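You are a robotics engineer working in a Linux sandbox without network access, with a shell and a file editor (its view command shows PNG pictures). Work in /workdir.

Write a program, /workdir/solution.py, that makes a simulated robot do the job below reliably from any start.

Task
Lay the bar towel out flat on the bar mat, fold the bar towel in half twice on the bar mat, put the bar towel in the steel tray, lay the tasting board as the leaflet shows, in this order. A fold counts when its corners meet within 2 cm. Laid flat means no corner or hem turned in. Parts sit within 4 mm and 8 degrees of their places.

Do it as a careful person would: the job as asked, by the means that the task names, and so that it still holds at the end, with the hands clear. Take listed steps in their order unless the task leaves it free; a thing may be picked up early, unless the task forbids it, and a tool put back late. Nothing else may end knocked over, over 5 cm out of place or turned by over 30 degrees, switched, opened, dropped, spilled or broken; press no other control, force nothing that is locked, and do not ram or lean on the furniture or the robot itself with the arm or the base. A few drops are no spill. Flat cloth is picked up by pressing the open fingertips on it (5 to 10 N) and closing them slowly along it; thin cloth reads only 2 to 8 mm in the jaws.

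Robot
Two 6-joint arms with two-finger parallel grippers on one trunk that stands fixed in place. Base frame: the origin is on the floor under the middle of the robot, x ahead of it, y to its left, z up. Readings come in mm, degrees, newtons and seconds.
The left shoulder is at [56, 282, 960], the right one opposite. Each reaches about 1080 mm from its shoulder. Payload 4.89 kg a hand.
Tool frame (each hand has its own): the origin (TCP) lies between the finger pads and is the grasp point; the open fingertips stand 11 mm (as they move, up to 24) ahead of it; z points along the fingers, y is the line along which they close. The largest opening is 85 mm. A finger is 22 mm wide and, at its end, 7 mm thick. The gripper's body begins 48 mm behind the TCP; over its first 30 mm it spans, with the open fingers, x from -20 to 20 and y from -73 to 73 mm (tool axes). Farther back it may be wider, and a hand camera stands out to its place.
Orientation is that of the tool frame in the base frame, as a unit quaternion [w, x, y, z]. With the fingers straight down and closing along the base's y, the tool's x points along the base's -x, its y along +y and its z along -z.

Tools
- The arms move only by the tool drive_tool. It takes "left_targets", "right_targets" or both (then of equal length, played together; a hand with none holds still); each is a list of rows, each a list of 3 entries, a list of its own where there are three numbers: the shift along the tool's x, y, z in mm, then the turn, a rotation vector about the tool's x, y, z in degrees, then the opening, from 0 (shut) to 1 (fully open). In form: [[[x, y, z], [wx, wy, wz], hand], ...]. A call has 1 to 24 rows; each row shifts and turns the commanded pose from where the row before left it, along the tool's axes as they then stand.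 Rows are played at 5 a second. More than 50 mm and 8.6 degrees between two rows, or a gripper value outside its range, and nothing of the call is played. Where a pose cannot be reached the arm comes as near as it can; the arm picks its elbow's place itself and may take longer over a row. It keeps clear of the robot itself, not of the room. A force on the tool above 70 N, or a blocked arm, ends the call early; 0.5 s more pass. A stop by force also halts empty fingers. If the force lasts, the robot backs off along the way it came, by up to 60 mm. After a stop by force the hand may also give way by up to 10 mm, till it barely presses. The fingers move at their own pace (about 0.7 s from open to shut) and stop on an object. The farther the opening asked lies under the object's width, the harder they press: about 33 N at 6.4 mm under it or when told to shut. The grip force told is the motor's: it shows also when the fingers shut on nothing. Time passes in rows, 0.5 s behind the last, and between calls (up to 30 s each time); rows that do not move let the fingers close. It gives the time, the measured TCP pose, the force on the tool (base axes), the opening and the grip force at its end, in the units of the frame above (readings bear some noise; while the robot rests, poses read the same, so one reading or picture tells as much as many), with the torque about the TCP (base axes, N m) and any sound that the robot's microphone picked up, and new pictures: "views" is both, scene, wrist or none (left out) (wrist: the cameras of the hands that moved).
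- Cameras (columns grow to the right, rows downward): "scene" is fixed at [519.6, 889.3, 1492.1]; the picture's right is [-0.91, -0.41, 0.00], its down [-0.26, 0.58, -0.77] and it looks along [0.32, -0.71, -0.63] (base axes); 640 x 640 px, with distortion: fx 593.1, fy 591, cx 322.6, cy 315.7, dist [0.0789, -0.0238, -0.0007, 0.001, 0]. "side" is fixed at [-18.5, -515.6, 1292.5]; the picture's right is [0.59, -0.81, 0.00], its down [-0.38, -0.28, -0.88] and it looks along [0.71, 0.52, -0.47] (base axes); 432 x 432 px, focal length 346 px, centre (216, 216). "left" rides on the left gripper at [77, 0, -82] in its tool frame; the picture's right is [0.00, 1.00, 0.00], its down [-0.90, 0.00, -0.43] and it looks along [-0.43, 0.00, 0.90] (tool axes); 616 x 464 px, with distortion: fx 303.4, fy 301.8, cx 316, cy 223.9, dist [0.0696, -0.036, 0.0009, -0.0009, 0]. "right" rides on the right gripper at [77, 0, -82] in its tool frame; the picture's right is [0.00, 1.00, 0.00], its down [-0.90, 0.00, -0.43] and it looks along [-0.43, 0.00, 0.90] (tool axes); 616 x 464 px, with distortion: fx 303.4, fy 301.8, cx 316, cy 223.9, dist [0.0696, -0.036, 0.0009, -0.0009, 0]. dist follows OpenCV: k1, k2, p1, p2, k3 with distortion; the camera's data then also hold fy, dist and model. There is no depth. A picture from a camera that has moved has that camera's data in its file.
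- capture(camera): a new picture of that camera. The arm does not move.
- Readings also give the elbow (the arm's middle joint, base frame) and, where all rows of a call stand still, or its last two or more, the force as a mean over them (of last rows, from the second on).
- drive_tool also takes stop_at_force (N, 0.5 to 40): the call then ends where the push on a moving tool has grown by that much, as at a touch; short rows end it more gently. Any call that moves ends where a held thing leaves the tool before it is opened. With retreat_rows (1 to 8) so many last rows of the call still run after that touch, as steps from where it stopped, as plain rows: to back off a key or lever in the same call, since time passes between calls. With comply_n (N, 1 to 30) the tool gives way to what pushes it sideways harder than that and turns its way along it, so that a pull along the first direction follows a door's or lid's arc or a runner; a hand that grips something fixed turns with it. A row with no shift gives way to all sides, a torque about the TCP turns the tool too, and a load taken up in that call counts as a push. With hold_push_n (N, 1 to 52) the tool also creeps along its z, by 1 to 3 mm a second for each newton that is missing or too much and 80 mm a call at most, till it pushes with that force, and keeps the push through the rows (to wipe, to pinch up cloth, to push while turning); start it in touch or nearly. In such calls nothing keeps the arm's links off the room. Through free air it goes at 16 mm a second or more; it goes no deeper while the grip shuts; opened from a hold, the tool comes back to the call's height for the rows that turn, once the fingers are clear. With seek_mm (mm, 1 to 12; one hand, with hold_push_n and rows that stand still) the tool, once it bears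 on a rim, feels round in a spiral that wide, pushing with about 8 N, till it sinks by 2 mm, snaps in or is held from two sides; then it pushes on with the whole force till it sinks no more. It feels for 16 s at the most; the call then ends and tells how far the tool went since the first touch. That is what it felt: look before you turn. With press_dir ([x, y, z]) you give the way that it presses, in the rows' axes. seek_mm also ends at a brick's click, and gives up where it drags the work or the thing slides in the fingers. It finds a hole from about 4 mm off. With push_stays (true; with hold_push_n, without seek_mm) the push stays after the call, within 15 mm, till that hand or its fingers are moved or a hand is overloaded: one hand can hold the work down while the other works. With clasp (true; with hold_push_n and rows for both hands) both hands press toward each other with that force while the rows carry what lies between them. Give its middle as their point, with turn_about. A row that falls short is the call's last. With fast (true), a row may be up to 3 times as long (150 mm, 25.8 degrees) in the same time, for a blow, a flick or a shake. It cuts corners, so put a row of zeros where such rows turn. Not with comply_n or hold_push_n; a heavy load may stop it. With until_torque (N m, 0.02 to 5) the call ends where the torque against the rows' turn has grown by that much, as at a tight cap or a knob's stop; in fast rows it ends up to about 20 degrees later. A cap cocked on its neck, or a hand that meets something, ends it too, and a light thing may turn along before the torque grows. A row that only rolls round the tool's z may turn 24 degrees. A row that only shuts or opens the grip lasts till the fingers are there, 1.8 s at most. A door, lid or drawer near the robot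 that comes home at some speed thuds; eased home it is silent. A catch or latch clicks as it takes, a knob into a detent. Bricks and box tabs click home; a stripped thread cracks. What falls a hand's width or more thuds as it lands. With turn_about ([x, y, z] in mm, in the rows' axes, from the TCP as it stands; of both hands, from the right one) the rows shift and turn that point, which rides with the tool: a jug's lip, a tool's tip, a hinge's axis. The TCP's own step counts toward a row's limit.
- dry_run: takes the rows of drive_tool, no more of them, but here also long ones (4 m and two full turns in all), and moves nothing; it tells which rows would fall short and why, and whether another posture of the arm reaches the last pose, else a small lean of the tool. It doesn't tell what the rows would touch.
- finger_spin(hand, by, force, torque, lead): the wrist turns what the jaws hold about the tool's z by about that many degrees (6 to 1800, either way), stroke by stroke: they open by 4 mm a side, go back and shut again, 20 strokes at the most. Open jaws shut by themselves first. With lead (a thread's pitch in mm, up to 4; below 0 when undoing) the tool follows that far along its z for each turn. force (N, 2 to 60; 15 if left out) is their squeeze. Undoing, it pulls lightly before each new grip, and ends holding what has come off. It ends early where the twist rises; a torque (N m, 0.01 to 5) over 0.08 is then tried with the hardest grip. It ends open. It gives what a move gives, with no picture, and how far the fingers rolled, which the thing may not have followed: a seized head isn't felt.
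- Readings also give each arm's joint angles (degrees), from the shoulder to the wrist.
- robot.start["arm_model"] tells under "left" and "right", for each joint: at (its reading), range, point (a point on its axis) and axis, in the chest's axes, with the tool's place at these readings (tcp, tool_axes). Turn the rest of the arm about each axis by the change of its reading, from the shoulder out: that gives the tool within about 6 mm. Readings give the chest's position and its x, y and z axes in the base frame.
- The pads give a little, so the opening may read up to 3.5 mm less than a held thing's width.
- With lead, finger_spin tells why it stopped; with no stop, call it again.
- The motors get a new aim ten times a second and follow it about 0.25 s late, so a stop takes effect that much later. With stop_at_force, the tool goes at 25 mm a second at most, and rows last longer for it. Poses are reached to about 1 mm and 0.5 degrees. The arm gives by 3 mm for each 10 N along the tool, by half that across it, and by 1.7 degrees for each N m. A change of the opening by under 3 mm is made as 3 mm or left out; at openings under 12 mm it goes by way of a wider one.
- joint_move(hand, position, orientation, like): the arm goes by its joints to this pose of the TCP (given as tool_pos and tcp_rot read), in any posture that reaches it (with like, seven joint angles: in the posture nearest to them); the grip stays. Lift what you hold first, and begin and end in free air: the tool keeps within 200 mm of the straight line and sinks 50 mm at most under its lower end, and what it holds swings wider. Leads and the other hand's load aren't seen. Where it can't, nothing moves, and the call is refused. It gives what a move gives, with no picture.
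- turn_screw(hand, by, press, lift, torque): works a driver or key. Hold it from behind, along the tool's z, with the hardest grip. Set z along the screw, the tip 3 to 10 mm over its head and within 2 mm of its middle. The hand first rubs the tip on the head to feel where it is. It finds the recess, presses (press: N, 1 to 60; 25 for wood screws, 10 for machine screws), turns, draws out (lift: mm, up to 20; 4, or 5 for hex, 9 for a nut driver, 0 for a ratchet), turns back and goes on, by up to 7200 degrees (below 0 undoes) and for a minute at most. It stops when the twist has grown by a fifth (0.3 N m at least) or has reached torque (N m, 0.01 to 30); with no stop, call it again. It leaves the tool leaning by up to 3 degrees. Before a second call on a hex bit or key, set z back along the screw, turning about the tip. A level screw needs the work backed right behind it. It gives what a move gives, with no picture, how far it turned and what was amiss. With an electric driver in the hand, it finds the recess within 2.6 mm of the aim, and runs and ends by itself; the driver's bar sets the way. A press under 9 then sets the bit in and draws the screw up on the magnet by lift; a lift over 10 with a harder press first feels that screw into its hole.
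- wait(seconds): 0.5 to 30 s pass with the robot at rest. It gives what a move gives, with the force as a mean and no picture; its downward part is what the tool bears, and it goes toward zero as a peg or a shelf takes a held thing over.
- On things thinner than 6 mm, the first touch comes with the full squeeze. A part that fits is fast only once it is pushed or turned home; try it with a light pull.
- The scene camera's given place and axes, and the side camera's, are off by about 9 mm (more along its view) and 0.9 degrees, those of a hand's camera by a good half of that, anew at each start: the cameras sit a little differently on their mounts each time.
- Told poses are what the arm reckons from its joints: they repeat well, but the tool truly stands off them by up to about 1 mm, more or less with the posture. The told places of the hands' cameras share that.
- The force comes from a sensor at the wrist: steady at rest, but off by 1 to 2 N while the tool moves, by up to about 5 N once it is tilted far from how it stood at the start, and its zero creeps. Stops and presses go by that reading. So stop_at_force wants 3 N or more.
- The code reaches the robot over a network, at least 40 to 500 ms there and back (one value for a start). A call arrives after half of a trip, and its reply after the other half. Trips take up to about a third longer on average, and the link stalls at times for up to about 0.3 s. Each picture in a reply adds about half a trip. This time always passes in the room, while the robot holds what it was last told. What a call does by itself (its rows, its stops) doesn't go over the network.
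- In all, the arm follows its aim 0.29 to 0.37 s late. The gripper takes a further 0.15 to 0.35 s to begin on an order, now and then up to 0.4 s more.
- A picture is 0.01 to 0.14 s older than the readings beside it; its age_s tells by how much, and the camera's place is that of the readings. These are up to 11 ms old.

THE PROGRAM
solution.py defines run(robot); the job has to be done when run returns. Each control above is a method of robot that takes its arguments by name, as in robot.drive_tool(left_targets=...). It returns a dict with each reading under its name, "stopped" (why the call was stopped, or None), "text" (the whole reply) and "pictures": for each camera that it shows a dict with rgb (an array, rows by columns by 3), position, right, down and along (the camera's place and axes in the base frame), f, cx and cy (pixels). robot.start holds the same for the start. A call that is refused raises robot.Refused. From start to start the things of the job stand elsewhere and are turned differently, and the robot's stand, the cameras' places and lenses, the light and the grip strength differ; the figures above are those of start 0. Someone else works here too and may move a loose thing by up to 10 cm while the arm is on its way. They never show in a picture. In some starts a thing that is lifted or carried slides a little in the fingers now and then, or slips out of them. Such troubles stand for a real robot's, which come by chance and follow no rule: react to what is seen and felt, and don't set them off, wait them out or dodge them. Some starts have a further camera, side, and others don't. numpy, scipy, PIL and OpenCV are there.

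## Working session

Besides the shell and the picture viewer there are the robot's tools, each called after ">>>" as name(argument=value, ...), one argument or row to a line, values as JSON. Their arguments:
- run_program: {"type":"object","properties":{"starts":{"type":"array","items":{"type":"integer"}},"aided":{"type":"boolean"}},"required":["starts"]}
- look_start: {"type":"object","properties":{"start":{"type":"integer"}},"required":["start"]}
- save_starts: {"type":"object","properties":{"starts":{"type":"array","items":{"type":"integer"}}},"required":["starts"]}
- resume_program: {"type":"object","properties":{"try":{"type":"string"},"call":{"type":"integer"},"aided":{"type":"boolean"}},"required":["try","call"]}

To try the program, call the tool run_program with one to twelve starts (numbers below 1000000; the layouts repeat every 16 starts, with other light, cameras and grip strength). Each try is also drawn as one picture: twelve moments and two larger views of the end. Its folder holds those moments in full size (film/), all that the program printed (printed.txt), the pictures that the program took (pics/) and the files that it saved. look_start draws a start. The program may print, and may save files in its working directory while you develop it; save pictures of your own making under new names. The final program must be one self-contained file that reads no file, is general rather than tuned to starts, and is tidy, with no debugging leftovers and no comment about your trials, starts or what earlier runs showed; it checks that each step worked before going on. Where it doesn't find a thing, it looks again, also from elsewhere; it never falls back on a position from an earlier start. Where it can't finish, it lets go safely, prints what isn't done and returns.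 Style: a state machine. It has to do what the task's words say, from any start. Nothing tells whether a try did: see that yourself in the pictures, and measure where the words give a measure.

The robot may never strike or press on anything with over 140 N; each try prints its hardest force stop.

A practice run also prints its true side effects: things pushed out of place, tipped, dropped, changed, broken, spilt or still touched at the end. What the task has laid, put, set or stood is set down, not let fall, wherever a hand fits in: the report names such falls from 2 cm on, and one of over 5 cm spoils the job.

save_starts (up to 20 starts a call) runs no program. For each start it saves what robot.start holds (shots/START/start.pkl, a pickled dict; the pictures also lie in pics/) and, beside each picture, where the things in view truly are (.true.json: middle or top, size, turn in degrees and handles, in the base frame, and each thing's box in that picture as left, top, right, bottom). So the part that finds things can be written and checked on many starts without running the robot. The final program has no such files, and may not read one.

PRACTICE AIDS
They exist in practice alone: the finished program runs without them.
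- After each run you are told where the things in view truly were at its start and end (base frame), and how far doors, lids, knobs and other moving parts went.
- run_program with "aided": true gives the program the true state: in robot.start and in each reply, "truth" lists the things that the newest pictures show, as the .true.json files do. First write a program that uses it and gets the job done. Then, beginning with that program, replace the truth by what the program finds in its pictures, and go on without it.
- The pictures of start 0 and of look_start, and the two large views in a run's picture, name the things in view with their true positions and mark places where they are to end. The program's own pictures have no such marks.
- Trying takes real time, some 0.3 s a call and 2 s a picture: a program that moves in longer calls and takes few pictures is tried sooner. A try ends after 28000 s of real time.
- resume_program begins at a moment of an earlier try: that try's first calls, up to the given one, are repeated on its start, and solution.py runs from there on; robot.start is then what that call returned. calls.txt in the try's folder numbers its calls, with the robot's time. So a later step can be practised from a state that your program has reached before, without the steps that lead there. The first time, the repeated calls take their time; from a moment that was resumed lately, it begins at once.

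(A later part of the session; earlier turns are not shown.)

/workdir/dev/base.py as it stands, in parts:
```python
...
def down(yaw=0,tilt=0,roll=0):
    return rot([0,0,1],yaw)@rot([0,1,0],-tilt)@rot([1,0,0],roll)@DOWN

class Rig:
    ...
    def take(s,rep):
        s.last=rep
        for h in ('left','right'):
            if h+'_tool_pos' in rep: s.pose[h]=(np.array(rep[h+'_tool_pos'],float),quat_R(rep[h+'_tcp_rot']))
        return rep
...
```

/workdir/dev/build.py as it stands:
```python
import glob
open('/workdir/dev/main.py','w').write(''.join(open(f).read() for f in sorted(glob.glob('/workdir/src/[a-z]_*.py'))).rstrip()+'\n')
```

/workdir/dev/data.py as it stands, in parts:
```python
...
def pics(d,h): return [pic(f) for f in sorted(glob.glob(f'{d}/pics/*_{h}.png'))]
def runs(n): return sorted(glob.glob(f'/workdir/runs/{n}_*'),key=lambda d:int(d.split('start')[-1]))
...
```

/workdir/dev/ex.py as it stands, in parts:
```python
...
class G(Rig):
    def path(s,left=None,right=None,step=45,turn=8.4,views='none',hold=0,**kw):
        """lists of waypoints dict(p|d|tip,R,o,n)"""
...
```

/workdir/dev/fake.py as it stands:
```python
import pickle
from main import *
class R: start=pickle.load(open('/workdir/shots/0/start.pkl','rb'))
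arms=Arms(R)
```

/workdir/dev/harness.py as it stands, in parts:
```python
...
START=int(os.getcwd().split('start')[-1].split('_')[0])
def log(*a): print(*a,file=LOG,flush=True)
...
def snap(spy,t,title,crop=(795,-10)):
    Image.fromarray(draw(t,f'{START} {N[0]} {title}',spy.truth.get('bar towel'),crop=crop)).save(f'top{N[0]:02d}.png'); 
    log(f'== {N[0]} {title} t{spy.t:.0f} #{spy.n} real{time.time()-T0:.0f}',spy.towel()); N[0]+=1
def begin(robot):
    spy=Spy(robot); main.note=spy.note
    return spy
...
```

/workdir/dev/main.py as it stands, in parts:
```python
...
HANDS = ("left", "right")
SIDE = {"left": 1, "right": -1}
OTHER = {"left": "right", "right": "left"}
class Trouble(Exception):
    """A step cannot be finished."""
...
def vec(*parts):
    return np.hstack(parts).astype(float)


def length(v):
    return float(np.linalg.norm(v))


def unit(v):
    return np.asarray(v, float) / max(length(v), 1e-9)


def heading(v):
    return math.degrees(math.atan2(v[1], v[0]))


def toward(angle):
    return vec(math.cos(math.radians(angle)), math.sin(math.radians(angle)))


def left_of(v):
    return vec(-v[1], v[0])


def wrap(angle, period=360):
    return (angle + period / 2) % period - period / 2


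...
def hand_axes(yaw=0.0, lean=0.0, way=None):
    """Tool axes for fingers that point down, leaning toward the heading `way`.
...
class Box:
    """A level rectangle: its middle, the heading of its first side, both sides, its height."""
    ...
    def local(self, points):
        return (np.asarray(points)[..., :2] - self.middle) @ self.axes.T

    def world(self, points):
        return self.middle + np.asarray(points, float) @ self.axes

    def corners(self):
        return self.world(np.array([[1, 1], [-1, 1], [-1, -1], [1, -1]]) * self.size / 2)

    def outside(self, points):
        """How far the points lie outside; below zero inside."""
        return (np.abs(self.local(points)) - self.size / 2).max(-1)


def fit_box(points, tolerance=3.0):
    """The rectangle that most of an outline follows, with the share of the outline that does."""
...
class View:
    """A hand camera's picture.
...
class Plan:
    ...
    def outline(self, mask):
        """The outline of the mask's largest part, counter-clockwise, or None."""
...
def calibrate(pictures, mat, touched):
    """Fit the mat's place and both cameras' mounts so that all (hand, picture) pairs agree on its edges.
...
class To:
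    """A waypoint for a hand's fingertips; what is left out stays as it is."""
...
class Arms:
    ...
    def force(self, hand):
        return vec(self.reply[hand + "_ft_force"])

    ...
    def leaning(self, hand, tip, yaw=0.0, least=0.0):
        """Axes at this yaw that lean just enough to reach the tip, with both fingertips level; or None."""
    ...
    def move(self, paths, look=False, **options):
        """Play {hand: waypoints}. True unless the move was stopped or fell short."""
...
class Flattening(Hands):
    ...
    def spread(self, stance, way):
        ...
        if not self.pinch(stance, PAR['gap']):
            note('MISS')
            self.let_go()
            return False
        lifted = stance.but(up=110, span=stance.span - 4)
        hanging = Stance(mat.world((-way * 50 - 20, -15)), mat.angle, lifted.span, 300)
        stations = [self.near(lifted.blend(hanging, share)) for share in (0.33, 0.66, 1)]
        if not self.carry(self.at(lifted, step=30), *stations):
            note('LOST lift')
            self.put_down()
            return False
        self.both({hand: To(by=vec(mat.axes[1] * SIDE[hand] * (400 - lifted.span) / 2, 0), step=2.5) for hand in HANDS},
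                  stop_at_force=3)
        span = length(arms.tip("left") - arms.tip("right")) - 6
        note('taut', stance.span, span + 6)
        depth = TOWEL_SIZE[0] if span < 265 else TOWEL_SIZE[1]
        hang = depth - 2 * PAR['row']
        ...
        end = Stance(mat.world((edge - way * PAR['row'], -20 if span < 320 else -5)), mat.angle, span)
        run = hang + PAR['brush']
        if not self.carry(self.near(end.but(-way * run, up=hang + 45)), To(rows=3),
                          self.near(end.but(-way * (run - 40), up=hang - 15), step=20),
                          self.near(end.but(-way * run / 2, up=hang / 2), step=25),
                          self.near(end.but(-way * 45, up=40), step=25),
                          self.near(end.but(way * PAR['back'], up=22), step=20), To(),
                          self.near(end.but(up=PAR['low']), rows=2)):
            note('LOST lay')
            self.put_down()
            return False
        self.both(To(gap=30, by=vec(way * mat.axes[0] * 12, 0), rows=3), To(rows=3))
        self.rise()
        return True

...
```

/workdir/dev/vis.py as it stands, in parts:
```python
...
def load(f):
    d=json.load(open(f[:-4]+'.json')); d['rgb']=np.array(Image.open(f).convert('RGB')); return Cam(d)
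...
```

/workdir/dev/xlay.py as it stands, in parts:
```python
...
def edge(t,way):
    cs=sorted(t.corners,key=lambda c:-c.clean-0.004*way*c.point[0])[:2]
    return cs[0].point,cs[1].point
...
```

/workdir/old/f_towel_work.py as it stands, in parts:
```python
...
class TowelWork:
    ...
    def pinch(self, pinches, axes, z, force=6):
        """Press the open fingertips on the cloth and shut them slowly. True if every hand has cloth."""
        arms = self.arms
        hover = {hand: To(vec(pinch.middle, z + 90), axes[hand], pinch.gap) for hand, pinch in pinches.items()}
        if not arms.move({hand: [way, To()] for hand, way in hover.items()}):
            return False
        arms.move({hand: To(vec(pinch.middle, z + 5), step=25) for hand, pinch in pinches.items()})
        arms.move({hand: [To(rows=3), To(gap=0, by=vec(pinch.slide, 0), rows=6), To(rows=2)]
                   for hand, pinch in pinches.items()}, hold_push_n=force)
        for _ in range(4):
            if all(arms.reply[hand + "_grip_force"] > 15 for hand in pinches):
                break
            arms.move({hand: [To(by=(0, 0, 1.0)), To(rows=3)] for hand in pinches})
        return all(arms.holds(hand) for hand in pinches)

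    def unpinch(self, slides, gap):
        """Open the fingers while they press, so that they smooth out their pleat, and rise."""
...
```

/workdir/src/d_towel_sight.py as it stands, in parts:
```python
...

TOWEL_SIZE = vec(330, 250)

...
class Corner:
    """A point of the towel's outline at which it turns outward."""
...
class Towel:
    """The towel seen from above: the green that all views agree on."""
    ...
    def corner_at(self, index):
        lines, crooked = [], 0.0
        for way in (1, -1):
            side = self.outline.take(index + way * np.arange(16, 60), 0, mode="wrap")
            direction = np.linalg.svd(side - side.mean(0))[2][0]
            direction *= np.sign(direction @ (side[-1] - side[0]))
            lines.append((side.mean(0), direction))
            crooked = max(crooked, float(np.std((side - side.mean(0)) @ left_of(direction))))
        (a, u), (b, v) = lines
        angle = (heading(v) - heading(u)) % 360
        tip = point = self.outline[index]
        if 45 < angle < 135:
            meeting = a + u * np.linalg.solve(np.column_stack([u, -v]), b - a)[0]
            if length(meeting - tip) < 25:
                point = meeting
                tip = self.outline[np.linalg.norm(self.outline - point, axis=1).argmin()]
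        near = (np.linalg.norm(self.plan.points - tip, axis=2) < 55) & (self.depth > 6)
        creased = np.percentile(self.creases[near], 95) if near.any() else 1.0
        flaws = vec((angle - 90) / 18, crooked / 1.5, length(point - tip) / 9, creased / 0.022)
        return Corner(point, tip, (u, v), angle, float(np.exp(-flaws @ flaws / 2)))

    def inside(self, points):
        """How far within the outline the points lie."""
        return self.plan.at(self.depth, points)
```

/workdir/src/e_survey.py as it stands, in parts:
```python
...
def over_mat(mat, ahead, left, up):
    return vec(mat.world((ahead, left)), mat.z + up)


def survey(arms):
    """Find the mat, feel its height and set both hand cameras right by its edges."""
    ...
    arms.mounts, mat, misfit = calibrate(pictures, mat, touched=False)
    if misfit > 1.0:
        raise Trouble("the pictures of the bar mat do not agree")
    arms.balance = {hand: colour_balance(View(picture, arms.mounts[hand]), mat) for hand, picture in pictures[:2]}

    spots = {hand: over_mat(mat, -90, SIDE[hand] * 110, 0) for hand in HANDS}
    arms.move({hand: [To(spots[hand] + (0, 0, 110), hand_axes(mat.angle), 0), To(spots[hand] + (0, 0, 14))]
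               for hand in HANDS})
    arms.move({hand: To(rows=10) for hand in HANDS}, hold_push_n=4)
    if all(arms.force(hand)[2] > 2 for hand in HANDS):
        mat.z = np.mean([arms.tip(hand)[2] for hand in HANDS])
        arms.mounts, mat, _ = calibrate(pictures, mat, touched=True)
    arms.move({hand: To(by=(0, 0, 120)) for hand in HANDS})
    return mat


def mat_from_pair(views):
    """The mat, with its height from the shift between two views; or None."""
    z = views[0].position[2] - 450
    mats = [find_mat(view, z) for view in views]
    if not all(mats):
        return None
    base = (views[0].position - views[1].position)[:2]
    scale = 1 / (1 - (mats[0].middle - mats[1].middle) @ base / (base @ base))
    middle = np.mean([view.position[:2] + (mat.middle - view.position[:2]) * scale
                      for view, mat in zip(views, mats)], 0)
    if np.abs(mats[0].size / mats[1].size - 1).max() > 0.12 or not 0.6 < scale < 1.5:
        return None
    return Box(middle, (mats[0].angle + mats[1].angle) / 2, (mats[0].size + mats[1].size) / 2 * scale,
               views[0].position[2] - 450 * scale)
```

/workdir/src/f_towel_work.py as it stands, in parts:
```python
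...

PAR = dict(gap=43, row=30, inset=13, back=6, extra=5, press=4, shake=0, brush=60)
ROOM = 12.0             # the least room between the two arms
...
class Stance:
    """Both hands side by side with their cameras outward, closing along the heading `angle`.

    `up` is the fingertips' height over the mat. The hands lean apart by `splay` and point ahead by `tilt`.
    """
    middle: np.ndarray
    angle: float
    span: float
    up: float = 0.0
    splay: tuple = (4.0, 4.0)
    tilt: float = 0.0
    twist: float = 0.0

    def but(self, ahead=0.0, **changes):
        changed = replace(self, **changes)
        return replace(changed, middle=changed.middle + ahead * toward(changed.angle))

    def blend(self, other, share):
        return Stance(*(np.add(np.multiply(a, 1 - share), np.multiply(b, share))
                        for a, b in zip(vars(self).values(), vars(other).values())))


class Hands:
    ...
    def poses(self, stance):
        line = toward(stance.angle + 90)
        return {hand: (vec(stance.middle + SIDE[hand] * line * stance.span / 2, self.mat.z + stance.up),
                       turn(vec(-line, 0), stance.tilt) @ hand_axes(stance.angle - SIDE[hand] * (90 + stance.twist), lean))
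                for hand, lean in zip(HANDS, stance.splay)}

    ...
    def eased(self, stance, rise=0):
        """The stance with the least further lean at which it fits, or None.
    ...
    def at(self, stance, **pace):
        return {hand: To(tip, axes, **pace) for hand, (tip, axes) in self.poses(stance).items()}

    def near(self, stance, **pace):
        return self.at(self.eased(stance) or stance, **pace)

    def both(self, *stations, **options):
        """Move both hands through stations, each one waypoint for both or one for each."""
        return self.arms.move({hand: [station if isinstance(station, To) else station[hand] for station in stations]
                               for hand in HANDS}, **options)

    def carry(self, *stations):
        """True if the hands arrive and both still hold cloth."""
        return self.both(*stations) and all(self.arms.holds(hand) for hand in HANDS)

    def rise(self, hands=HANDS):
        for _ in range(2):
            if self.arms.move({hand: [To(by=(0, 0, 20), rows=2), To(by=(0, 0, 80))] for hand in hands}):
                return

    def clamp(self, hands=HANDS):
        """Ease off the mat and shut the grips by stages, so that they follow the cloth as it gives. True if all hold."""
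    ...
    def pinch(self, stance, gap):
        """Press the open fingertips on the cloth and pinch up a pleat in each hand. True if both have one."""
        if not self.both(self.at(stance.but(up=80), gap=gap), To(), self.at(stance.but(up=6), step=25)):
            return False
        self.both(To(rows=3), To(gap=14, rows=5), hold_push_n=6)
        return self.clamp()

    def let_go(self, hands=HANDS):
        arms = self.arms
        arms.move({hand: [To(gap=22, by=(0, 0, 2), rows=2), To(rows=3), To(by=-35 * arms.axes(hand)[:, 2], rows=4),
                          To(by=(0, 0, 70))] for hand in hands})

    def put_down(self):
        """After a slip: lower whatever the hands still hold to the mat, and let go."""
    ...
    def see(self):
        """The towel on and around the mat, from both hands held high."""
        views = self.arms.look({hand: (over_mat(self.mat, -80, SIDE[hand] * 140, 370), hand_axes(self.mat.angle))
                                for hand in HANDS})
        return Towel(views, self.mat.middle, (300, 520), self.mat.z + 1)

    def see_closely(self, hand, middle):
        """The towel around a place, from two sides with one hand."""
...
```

View /workdir/view/m.png

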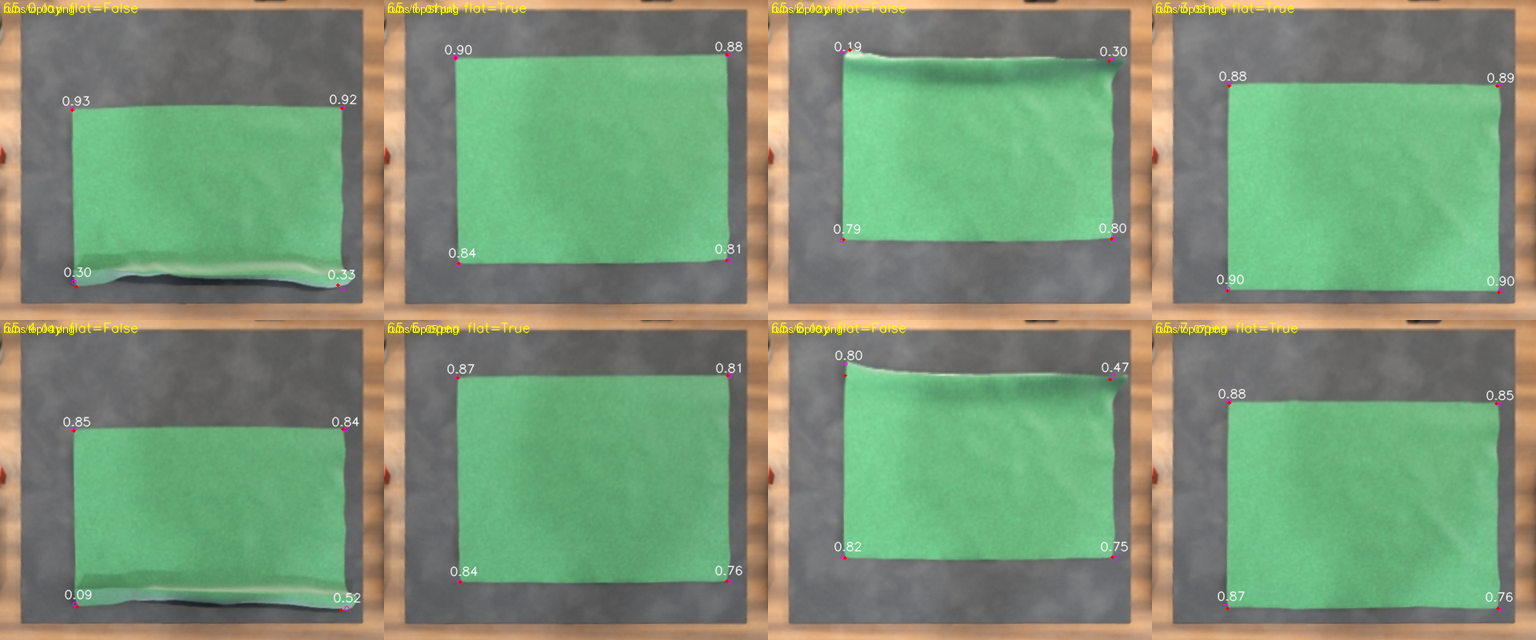

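```bash
cd /workdir; python3 - <<'E'
p='src/d_towel_sight.py'; s=open(p).read()
s=s.replace("TOWEL_SIZE = vec(330, 250)","TOWEL_SIZE = vec(337, 256)")
s=s.replace('''    angle: float
    clean: float ''','''    index: int              # its place on the outline
    clean: float ''')
s=s.replace("return Corner(point, tip, (u, v), angle, float","return Corner(point, tip, (u, v), index, float")
s=s.replace('''    def inside(self, points):''','''    def edge_end(self, corner, way):
        """Where the straight edge ends that leaves a corner counter-clockwise (way 1) or clockwise (-1)."""
        run = self.outline.take(corner.index + way * np.arange(10, TOWEL_SIZE[0] + 30, dtype=int), 0, mode="wrap")
        run = run - corner.point
        count = 30
        while count < len(run) and np.abs(run[10:count] @ left_of(unit(run[count]))).max() < 4 + count / 40:
            count += 1
        end = corner.point + run[count - 1]
        other = min(self.corners, key=lambda other: length(other.tip - end))
        if other is not corner and length(other.tip - end) < 30:
            return other.point, other.clean
        return corner.point + run[max(count - 30, 0)], 0.0

    def inside(self, points):''')
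open(p,'w').write(s)

p='src/f_towel_work.py'; s=open(p).read()
s=s.replace("PAR = dict(gap=43, row=30, inset=13, back=6, extra=5, press=4, shake=0, brush=60)","PAR = dict(brush=16, over=0, phi=55, D=40)")
s=s.replace("    twist: float = 0.0\n","")
s=s.replace("(90 + stance.twist)","90")
open(p,'w').write(s)
E
cat > src/g_flatten.py <<'E'
# ---------------------------------------------------------------- laying the towel flat

PINCH_GAP = 43.0        # the fingers' opening as they come down on cloth
PINCH_DEPTH = 30.0      # a pinch lies this far within the edge that it lifts
PINCH_INSET = 13.0      # and this far within the side
DRAW = 70.0


def lies_flat(towel):
    """Whether the outline is the towel's full rectangle, with every corner there and no fold within."""
    box, share = fit_box(towel.outline)
    gaps = [np.linalg.norm(towel.outline - corner, axis=1).min() for corner in box.corners()]
    note('flat?', round(share, 2), np.round(gaps), box.size, round(float(box.outside(towel.outline).min()), 1),
         round(float(np.percentile(towel.creases[towel.depth > 6], 99.8)), 3))
    return (share > 0.8 and max(gaps) < 6 and box.outside(towel.outline).min() > -7
            and (np.abs(np.sort(box.size) - np.sort(TOWEL_SIZE)) < 8).all())


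def fullness(span):
    """Near one if a span is that of one of the towel's sides."""
    return math.exp(-(np.abs(TOWEL_SIZE - span).min() / 14) ** 2)


def edges_to_lift(towel):
    """Pairs of points by which to lift the towel, the most promising first."""
    ring = towel.outline[::5]
    a, b = np.unravel_index(np.linalg.norm(ring[:, None] - ring, axis=2).argmax(), (len(ring),) * 2)
    edges = [(0.38, ring[a], ring[b])]
    for corner, way in itertools.product(towel.corners, (1, -1)):
        end, clean = towel.edge_end(corner, way)
        span = length(end - corner.point)
        if span > 140 and clean <= corner.clean:
            whole = fullness(span) * (0.25 + clean ** 0.5)
            edges.append((corner.clean ** 0.5 * (0.4 + span / TOWEL_SIZE[0] + whole), corner.point, end))
    return sorted(edges, key=lambda edge: -edge[0])


def pinch_place(towel, nominal, along, inward):
    """The place nearest to the nominal one at which both open fingertips bear on the cloth."""
    shifts = np.array(sorted(itertools.product(range(0, 90, 2), range(-60, 62, 2)), key=length))
    places = nominal + shifts @ np.array([along, inward])
    fingers = [towel.inside(places + a * along + b * inward * (PINCH_GAP / 2 + 2)) for a in (-4, 8) for b in (-1, 1)]
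    return places[(np.min(fingers, 0) > 2).argmax()]


class Flattening(Hands):
    def stance_on(self, a, b, rise):
        """The least leaning stance with a hand at each of two points, or None."""
        nearest = wrap(heading(b - a) + 90, 180)
        stances = [self.eased(Stance((a + b) / 2, angle, length(b - a)), rise)
                   for angle in (nearest, wrap(nearest + 180)) if abs(angle) < 110]
        return min(filter(None, stances), key=lambda stance: length(stance.splay), default=None)

    def fetch(self, towel, tries):
        """Lift the towel near a corner with one hand and draw it out across the mat."""
        arms, mat = self.arms, self.mat
        hand = "left" if mat.local(towel.middle)[1] > 0 else "right"
        side = SIDE[hand]
        arms.move({OTHER[hand]: To(over_mat(mat, -200, -side * 330, 330), hand_axes(mat.angle))})
        towel = self.see_closely(hand, towel.middle)
        if not towel.found:
            return
        tips = [corner.tip for corner in sorted(towel.corners, key=lambda corner: -corner.clean)] + [towel.middle]
        tip = tips[tries % len(tips)]
        yaw = heading(tip - arms.shoulder[hand][:2])
        along = toward(yaw) * math.copysign(1, toward(yaw) @ (towel.middle - tip))
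        place = pinch_place(towel, tip + along * PINCH_INSET, along, left_of(along))
        axes = arms.leaning(hand, vec(place, mat.z + 90), yaw)
        if axes is None or not arms.move({hand: [To(vec(place, mat.z + 90), axes, PINCH_GAP), To()]}):
            return
        arms.move({hand: To(vec(place, mat.z + 8), step=25)})
        arms.move({hand: [To(rows=6), To(gap=14, rows=5)]}, hold_push_n=7)
        if not self.clamp([hand]):
            note('MISS fetch')
            return self.let_go([hand])
        high = over_mat(mat, -40, -side * 130, 410)
        if not arms.move({hand: [To(by=(0, 0, 150), step=30),
                                 To(over_mat(mat, 0, side * 170, 350), hand_axes(mat.angle, 15)),
                                 To(high, hand_axes(mat.angle, 30, mat.angle - side * 40)), To(rows=3),
                                 To(over_mat(mat, -20, side * 50, 150), hand_axes(mat.angle), step=28),
                                 To(over_mat(mat, -20, side * 165, 8), step=28)]}):
            note('LOST fetch')
            return self.put_down()
        self.let_go([hand])

    def spread(self, towel, a, b):
        """Lift the towel by the edge between two points, stretch it and draw it over the mat.

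        Gives the way that it was drawn (1 is away from the robot), 0 if it slipped, None if the edge is out of reach.
        """
        arms, mat = self.arms, self.mat
        along = unit(b - a)
        inward = left_of(along) * math.copysign(1, left_of(along) @ (towel.middle - a))
        a, b = (pinch_place(towel, end + sign * along * PINCH_INSET + inward * PINCH_DEPTH, sign * along, inward)
                for end, sign in ((a, 1), (b, -1)))
        stance = length(b - a) > 105 and self.stance_on(a, b, 110)
        if not stance:
            return None
        way = -1 if toward(stance.angle) @ inward > 0 else 1
        note('pair', a, b, way)
        if not self.pinch(stance, PINCH_GAP):
            note('MISS')
            self.let_go()
            return 0
        lifted = stance.but(up=110, span=stance.span - 4)
        hanging = Stance(mat.world((-way * 50 - 20, -15)), mat.angle, lifted.span, 310)
        if not self.carry(self.at(lifted, step=30), *(self.near(lifted.blend(hanging, k / 3)) for k in (1, 2, 3))):
            note('LOST lift')
            self.put_down()
            return 0
        self.both({hand: To(by=vec(mat.axes[1] * SIDE[hand] * (390 - lifted.span) / 2, 0), step=2.5) for hand in HANDS},
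                  stop_at_force=3)
        span = length(arms.tip("left") - arms.tip("right")) - 6
        note('taut', stance.span, span + 6)
        depth = TOWEL_SIZE[0] if span < 265 else TOWEL_SIZE[1]
        ahead = way * min(depth / 2 + 25, mat.size[0] / 2 - 5) - max(0, 290 - depth)
        end = Stance(mat.world((ahead - way * PINCH_DEPTH, -20 if span < 320 else -10)), mat.angle, span)
        hang = depth - 2 * PINCH_DEPTH
        if not self.carry(self.near(end.but(-way * (hang + 60), up=hang + 45)), To(rows=3),
                          self.near(end.but(-way * (hang + 20), up=hang - 15), step=20),
                          self.near(end.but(-way * (hang / 2 + 30), up=hang / 2), step=25),
                          self.near(end.but(-way * 45, up=40), step=25),
                          self.near(end.but(way * 8, up=22), step=20), To(), self.near(end.but(up=6), rows=2)):
            note('LOST lay')
            self.put_down()
            return 0
        self.both(To(gap=30, by=vec(way * mat.axes[0] * 12, 0), rows=3), To(rows=3))
        self.rise()
        return way

    def smooth(self, towel, way):
        """If the towel is open but for its hem, press two bare corners and draw them the given way. True if done."""
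        mat = self.mat
        a, b = (max(towel.corners, key=lambda corner: mat.local(corner.tip) @ (way, side)) for side in (0.8, -0.8))
        span = length(a.point - b.point)
        room = mat.size[0] / 2 - 8 - max(way * mat.local(corner.point)[0] for corner in (a, b))
        if min(a.clean, b.clean) < 0.25 or fullness(span) < 0.4 or towel.area < 0.75 * TOWEL_SIZE.prod() or room < 30:
            return False
        start = Stance((a.point + b.point) / 2, wrap(heading(a.point - b.point) - 90), span - 24).but(-way * 4)
        far = self.eased(start.but(max(way, 0) * min(room, DRAW), up=60))
        if not far:
            return False
        start = start.but(splay=far.splay, tilt=far.tilt)
        self.stroke(start, start.but(way * min(room, DRAW), span=start.span + 10), force=6)
        return True

    def stroke(self, start, end, force):
        """Press the shut fingertips on the cloth and draw them from one stance to another."""
        shifts = {hand: self.poses(end)[hand][0] - tip for hand, (tip, _) in self.poses(start).items()}
        if self.both(self.at(start.but(up=60), gap=0), To(), self.at(start.but(up=start.up + 5), step=25)):
            self.both(To(rows=3), {hand: To(by=shifts[hand], step=8) for hand in HANDS}, To(), hold_push_n=force)
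        self.rise()

    def flatten(self):
        """Work the towel until it lies flat on the mat; gives its rectangle."""
        way, best, stalls, fetches = 0, 0.0, 0, 0
        for _ in range(40):
            towel = self.see()
            snapshot(towel)
            if not towel.found:
                raise Trouble("the bar towel was not found")
            on_mat = self.mat.outside(towel.outline)
            if on_mat.max() < 0 and lies_flat(towel):
                return fit_box(towel.outline)[0]
            if way and len(towel.corners) > 1 and self.smooth(towel, -way):
                way = 0
                continue
            stalls = 0 if towel.area > best + 4000 else stalls + 1
            best, way = max(best, towel.area), None
            if self.mat.outside(towel.middle) < -40 and stalls < 6:
                edges = edges_to_lift(towel)
                note('edges', *[round(e[0], 2) for e in edges[:4]], 'stalls', stalls)
                skip = sum(edge[0] > 0.6 * edges[0][0] for edge in edges[1:1 + (0, 0, 1, 0, 2, 1)[stalls]])
                for _, a, b in edges[skip:] + edges[:skip]:
                    way = self.spread(towel, a, b)
                    if way is not None:
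                        break
            if way is None:
                self.fetch(towel, fetches // 2)
                best, stalls, fetches = 0.0, 0, fetches + 1
        raise Trouble("the bar towel would not lie flat")


E
cat > src/h_fold.py <<'E'
# ---------------------------------------------------------------- folding the towel

def facing(box, angle):
    """The same box, with the side that is nearest to a heading as its first."""
    quarters = round(wrap(angle - box.angle) / 90)
    return Box(box.middle, wrap(box.angle + 90 * quarters), box.size[::-1] if quarters % 2 else box.size, box.z)


class Folding(Flattening):
    def fold_first(self, box):
        """Lift the towel along its middle line, so that both halves hang, and lay it down doubled."""
        mat = self.mat
        box = facing(box, box.angle if box.size[0] > box.size[1] else box.angle + 90)
        across = toward(box.angle + 90) * (box.size[1] / 2 - 14)
        stance = self.stance_on(box.middle - across, box.middle + across, 170)
        if not stance or not self.pinch(stance, 46):
            self.let_go()
            return False
        side = 1 if stance.angle < 0 else -1
        hang = box.size[0] / 2 - 18
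        end = Stance(mat.world((-mat.size[0] / 2 + 22 + box.size[1] / 2, side * 80)), mat.angle - side * 90,
                     stance.span, tilt=30)
        lifted, start = stance.but(up=hang + 20), end.but(hang + 85, up=hang + 20, tilt=0)
        laid = self.carry(self.at(lifted, step=20), *(self.near(lifted.blend(start, k / 3), step=30) for k in (1, 2, 3)),
                          To(rows=3), self.near(end.but(hang + 70, up=hang - 5, tilt=5), step=12),
                          self.near(end.but(hang + 15, up=hang - 22, tilt=15), step=15),
                          self.near(end.but(hang / 2, up=hang / 2), step=15), self.near(end.but(up=14), step=15))
        self.let_go() if laid else self.put_down()
        return laid

    def scoop(self, box, way, tilts):
        """Take all layers at the far (way 1) or the near end (-1); gives the stance, or None.

        The inner fingertips pin the cloth while the outer ones sweep along the mat and push its edge up into a pleat.
        """
        pinned = Stance(box.world((way * (box.size[0] / 2 - 2 - PAR['D']), 0)), box.angle, box.size[1] - 40, splay=(4, 4))
        gap = PAR['D'] + 10
        start = self.eased(pinned.but(way * gap / 2, tilt=-way * tilts[0]), 60)
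        if not start or not self.both(self.at(start.but(up=60), gap=gap), To(), self.at(start.but(up=7), step=25)):
            return None
        end = start.but(-way * (gap - 14) / 2, tilt=-way * tilts[1])
        self.both(To(rows=4), {hand: To(axes=axes, gap=14, by=vec(end.middle - start.middle, 0), rows=6)
                               for hand, (_, axes) in self.poses(end).items()}, hold_push_n=5)
        return end.but(-way * 6) if self.clamp() else None

    def fold_second(self, box):
        """Take both layers at the far end, lay them on the near end and brush their hem down."""
        held = self.scoop(box, 1, (2.5, 5))
        if not held:
            self.let_go()
            return False
        reach = box.size[0] / 2 - 2 - PAR['D']
        middle = held.but(middle=box.middle, span=held.span - 2)
        arc = [middle.but(reach * math.cos(a) - PAR['over'] * a / math.pi, up=12 + 0.85 * reach * math.sin(a), tilt=PAR['phi'] * a / math.pi)
               for a in np.radians(np.arange(22.5, 181, 22.5))]
        laid = self.carry(*(self.near(stance, step=15) for stance in arc), To())
        self.let_go()
        if laid:
            snapshot(None)
            self.brush(middle.but(-box.size[0] / 2, tilt=0, span=box.size[1] - 30), PAR['brush'])
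        return laid

    def brush(self, edge, up):
        """Sweep the shut fingertips over the near hem, just above the cloth."""
        self.both(self.near(edge.but(55, up=60), gap=0), To(), self.near(edge.but(55, up=up), step=20),
                  self.near(edge.but(-15, up=up), step=12), To(by=(0, 0, 70)))

    def stow(self, box, tray):
        """Take the folded towel by its open end and lay it in the tray."""
        held = self.scoop(box, -1, (4, 7))
        if not held:
            self.let_go()
            return False
        hang = box.size[0] - PAR['D']
        end = Stance(tray.world((-box.size[0] / 2 + PAR['D'], 0)), tray.angle, held.span - 2, tray.z - self.mat.z, (15, 4))
        lifted, start = held.but(30, up=hang + 60, tilt=0), end.but(hang + 12, up=end.up + hang + 50)
        laid = self.carry(self.near(held.but(5, up=30), step=12), self.near(lifted, step=20),
                          *(self.near(lifted.blend(start, k / 3), step=30) for k in (1, 2, 3)), To(rows=3),
                          self.near(start.but(up=end.up + hang + 5), step=15),
                          self.near(end.but(hang / 2, up=end.up + hang / 2 + 5), step=15),
                          self.near(end.but(-10, up=end.up + 22), step=15), self.near(end.but(up=end.up + 6), rows=3))
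        self.both(To(gap=34, by=vec(-tray.axes[0] * 14, 0), rows=3), To(rows=3))
        self.rise()
        return laid


E
cat > src/z_dev.py <<'E'
def note(*a): pass
def snapshot(t): pass
E
cat > solution.py <<'E'
import sys
sys.path.insert(0,'/workdir/dev')
from harness import *
def run(robot):
    spy=begin(robot); arms=Arms(spy); rnd=random.Random(START)
    mat=survey(arms); np.set_printoptions(precision=1); log('mat',mat.middle,round(mat.angle,2),mat.size,round(mat.z,1)); np.set_printoptions(precision=0)
    pickle.dump((mat,arms.mounts,arms.balance),open('cal.pkl','wb'))
    w=Folding(arms,mat)
    def sn(t,title=''):
        snap(spy,t or w.see(),title)
        if time.time()-T0>2000: raise Trouble('time')
    main.snapshot=sn
    try:
        box=w.flatten(); log('FLAT',box)
        if not w.fold_first(box): return log('FAIL fold1')
        t=w.see(); snap(spy,t,'fold1'); box=facing(fit_box(t.outline)[0],0); log(box)
        PAR.update(brush=rnd.choice([13,16,19]),phi=rnd.choice([40,55])); log(PAR)
        if not w.fold_second(box): return log('FAIL fold2')
        t=w.see(); snap(spy,t,'fold2'); box=facing(fit_box(t.outline)[0],0); log(box,'SPREAD',spread(spy))
        ok=w.stow(box,Box(vec(725,-375),0,vec(184,234),744))
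        t=w.see(); snap(spy,t,'tray',crop=(760,-300)); log('TRAY',ok,'SPREAD',spread(spy))
    except Trouble as e: log('TROUBLE',e)
E
python3 - <<'E'
p='/workdir/src/e_survey.py'; s=open(p).read()
s=s.replace('''    arms.move({hand: To(rows=10) for hand in HANDS}, hold_push_n=4)
    if all(arms.force(hand)[2] > 2 for hand in HANDS):
        mat.z = np.mean([arms.tip(hand)[2] for hand in HANDS])
        arms.mounts, mat, _ = calibrate(pictures, mat, touched=True)
''','''    for _ in range(4):
        arms.move({hand: To(rows=8) for hand in HANDS}, hold_push_n=5)
        if all(arms.force(hand)[2] > 3.5 for hand in HANDS):
            mat.z = min(arms.tip(hand)[2] for hand in HANDS)
            arms.mounts, mat, _ = calibrate(pictures, mat, touched=True)
            break
''')
open(p,'w').write(s)
E
grep -h '^mat' runs/010_*/log.txt | cut -c1-60; python3 dev/build.py; cd dev; python3 - <<'E'
from fake import *
from data import *
import time
np.set_printoptions(precision=0)
for d in runs('010')[2:3]:
    mat,mounts,bal=pickle.load(open(d+'/cal.pkl','rb'))
    L,R=pics(d,'left'),pics(d,'right')
    L=[p for p in L if abs(p['position'][2]-1220)<8 and abs(p['position'][1]-130)<8][1:]; R=[p for p in R if abs(p['position'][2]-1220)<8 and abs(p['position'][1]+150)<8][1:]
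    for l,r in list(zip(L,R))[:10]:
        t0=time.time(); t=Towel([View(l,mounts['left'],bal['left']),View(r,mounts['right'],bal['right'])],mat.middle,(300,520),745)
        print(round(t.area/TOWEL_SIZE.prod(),2),[(round(s,2),round(length(a-b))) for s,a,b in edges_to_lift(t)[:4]],round(time.time()-t0,1))
E
```

```text
mat [799.4 -11.4] -0.05 [368.9 430.5] 743.1 {'left': array([
mat [800.7 -11.5] -0.08 [368.4 429.2] 741.7 {'left': array([
mat [800.5  -9.8] -0.05 [366.2 427.9] 743.7 {'left': array([
mat [798.4 -10.3] 0.04 [367.8 429.5] 743.7 {'left': array([-
mat [801.5 -10.2] 0.18 [368.2 429. ] 744.0 {'left': array([ 
mat [800.7 -10.9] 0.01 [370.2 431.5] 741.2 {'left': array([ 
mat [801.8 -10. ] 0.16 [367.7 428.8] 744.2 {'left': array([ 
mat [799.7 -10.4] 0.07 [369. 430.] 741.3 {'left': array([-2.
mat [800.   -8.7] 0.12 [367.  428.6] 743.6 {'left': array([ 
mat [799.9  -8.4] -0.08 [367.1 427.8] 742.2 {'left': array([
mat [801.4 -11. ] -0.22 [367.7 429.1] 743.7 {'left': array([
mat [799.5 -11.9] 0.05 [367.4 428.9] 743.3 {'left': array([ 
0.27 [(0.38, 257), (np.float64(0.19), 253)] 0.3
0.57 [(np.float64(2.12), 333), (np.float64(0.93), 197), (0.38, 365)] 0.2
0.87 [(np.float64(1.82), 252), (np.float64(1.67), 329), (np.float64(0.89), 300), (0.38, 394)] 0.2
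0.38 [(0.38, 296)] 0.2
0.57 [(np.float64(0.8), 165), (0.38, 367)] 0.2
0.81 [(np.float64(0.55), 241), (np.float64(0.47), 217), (0.38, 368)] 0.2
0.27 [(0.38, 280)] 0.2
0.49 [(np.float64(0.74), 149), (0.38, 355), (np.float64(0.07), 363)] 0.2
0.45 [(0.38, 351), (np.float64(0.34), 313), (np.float64(0.27), 188)] 0.2
0.5 [(np.float64(0.91), 220), (np.float64(0.91), 217), (0.38, 355), (np.float64(0.24), 367)] 0.2
```

```bash
cd /workdir; ls; ls src dev; wc -l src/*.py; cat solution.py
```

```text
dev
old
pics
runs
shots
solution.py
src
start0
view
dev:
__pycache__
base.py
build.py
data.py
ex.py
fake.py
harness.py
last.sh
main.py
mont.py
pick.py
queue.txt
t_cal.py
t_col.py
t_pair.py
t_plan.py
t_tow.py
vis.py
xlay.py

src:
a_geometry.py
b_camera.py
c_arms.py
d_towel_sight.py
e_survey.py
f_towel_work.py
g_flatten.py
h_fold.py
z_dev.py
  114 src/a_geometry.py
  199 src/b_camera.py
  149 src/c_arms.py
   98 src/d_towel_sight.py
   57 src/e_survey.py
  132 src/f_towel_work.py
  183 src/g_flatten.py
   86 src/h_fold.py
    2 src/z_dev.py
 1020 total
import sys
sys.path.insert(0,'/workdir/dev')
from harness import *
def run(robot):
    spy=begin(robot); arms=Arms(spy); rnd=random.Random(START)
    mat=survey(arms); np.set_printoptions(precision=1); log('mat',mat.middle,round(mat.angle,2),mat.size,round(mat.z,1)); np.set_printoptions(precision=0)
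    pickle.dump((mat,arms.mounts,arms.balance),open('cal.pkl','wb'))
    w=Folding(arms,mat)
    def sn(t,title=''):
        snap(spy,t or w.see(),title)
        if time.time()-T0>2000: raise Trouble('time')
    main.snapshot=sn
    try:
        box=w.flatten(); log('FLAT',box)
        if not w.fold_first(box): return log('FAIL fold1')
        t=w.see(); snap(spy,t,'fold1'); box=facing(fit_box(t.outline)[0],0); log(box)
        PAR.update(brush=rnd.choice([13,16,19]),phi=rnd.choice([40,55])); log(PAR)
        if not w.fold_second(box): return log('FAIL fold2')
        t=w.see(); snap(spy,t,'fold2'); box=facing(fit_box(t.outline)[0],0); log(box,'SPREAD',spread(spy))
        ok=w.stow(box,Box(vec(725,-375),0,vec(184,234),744))
        t=w.see(); snap(spy,t,'tray',crop=(760,-300)); log('TRAY',ok,'SPREAD',spread(spy))
    except Trouble as e: log('TROUBLE',e)
```

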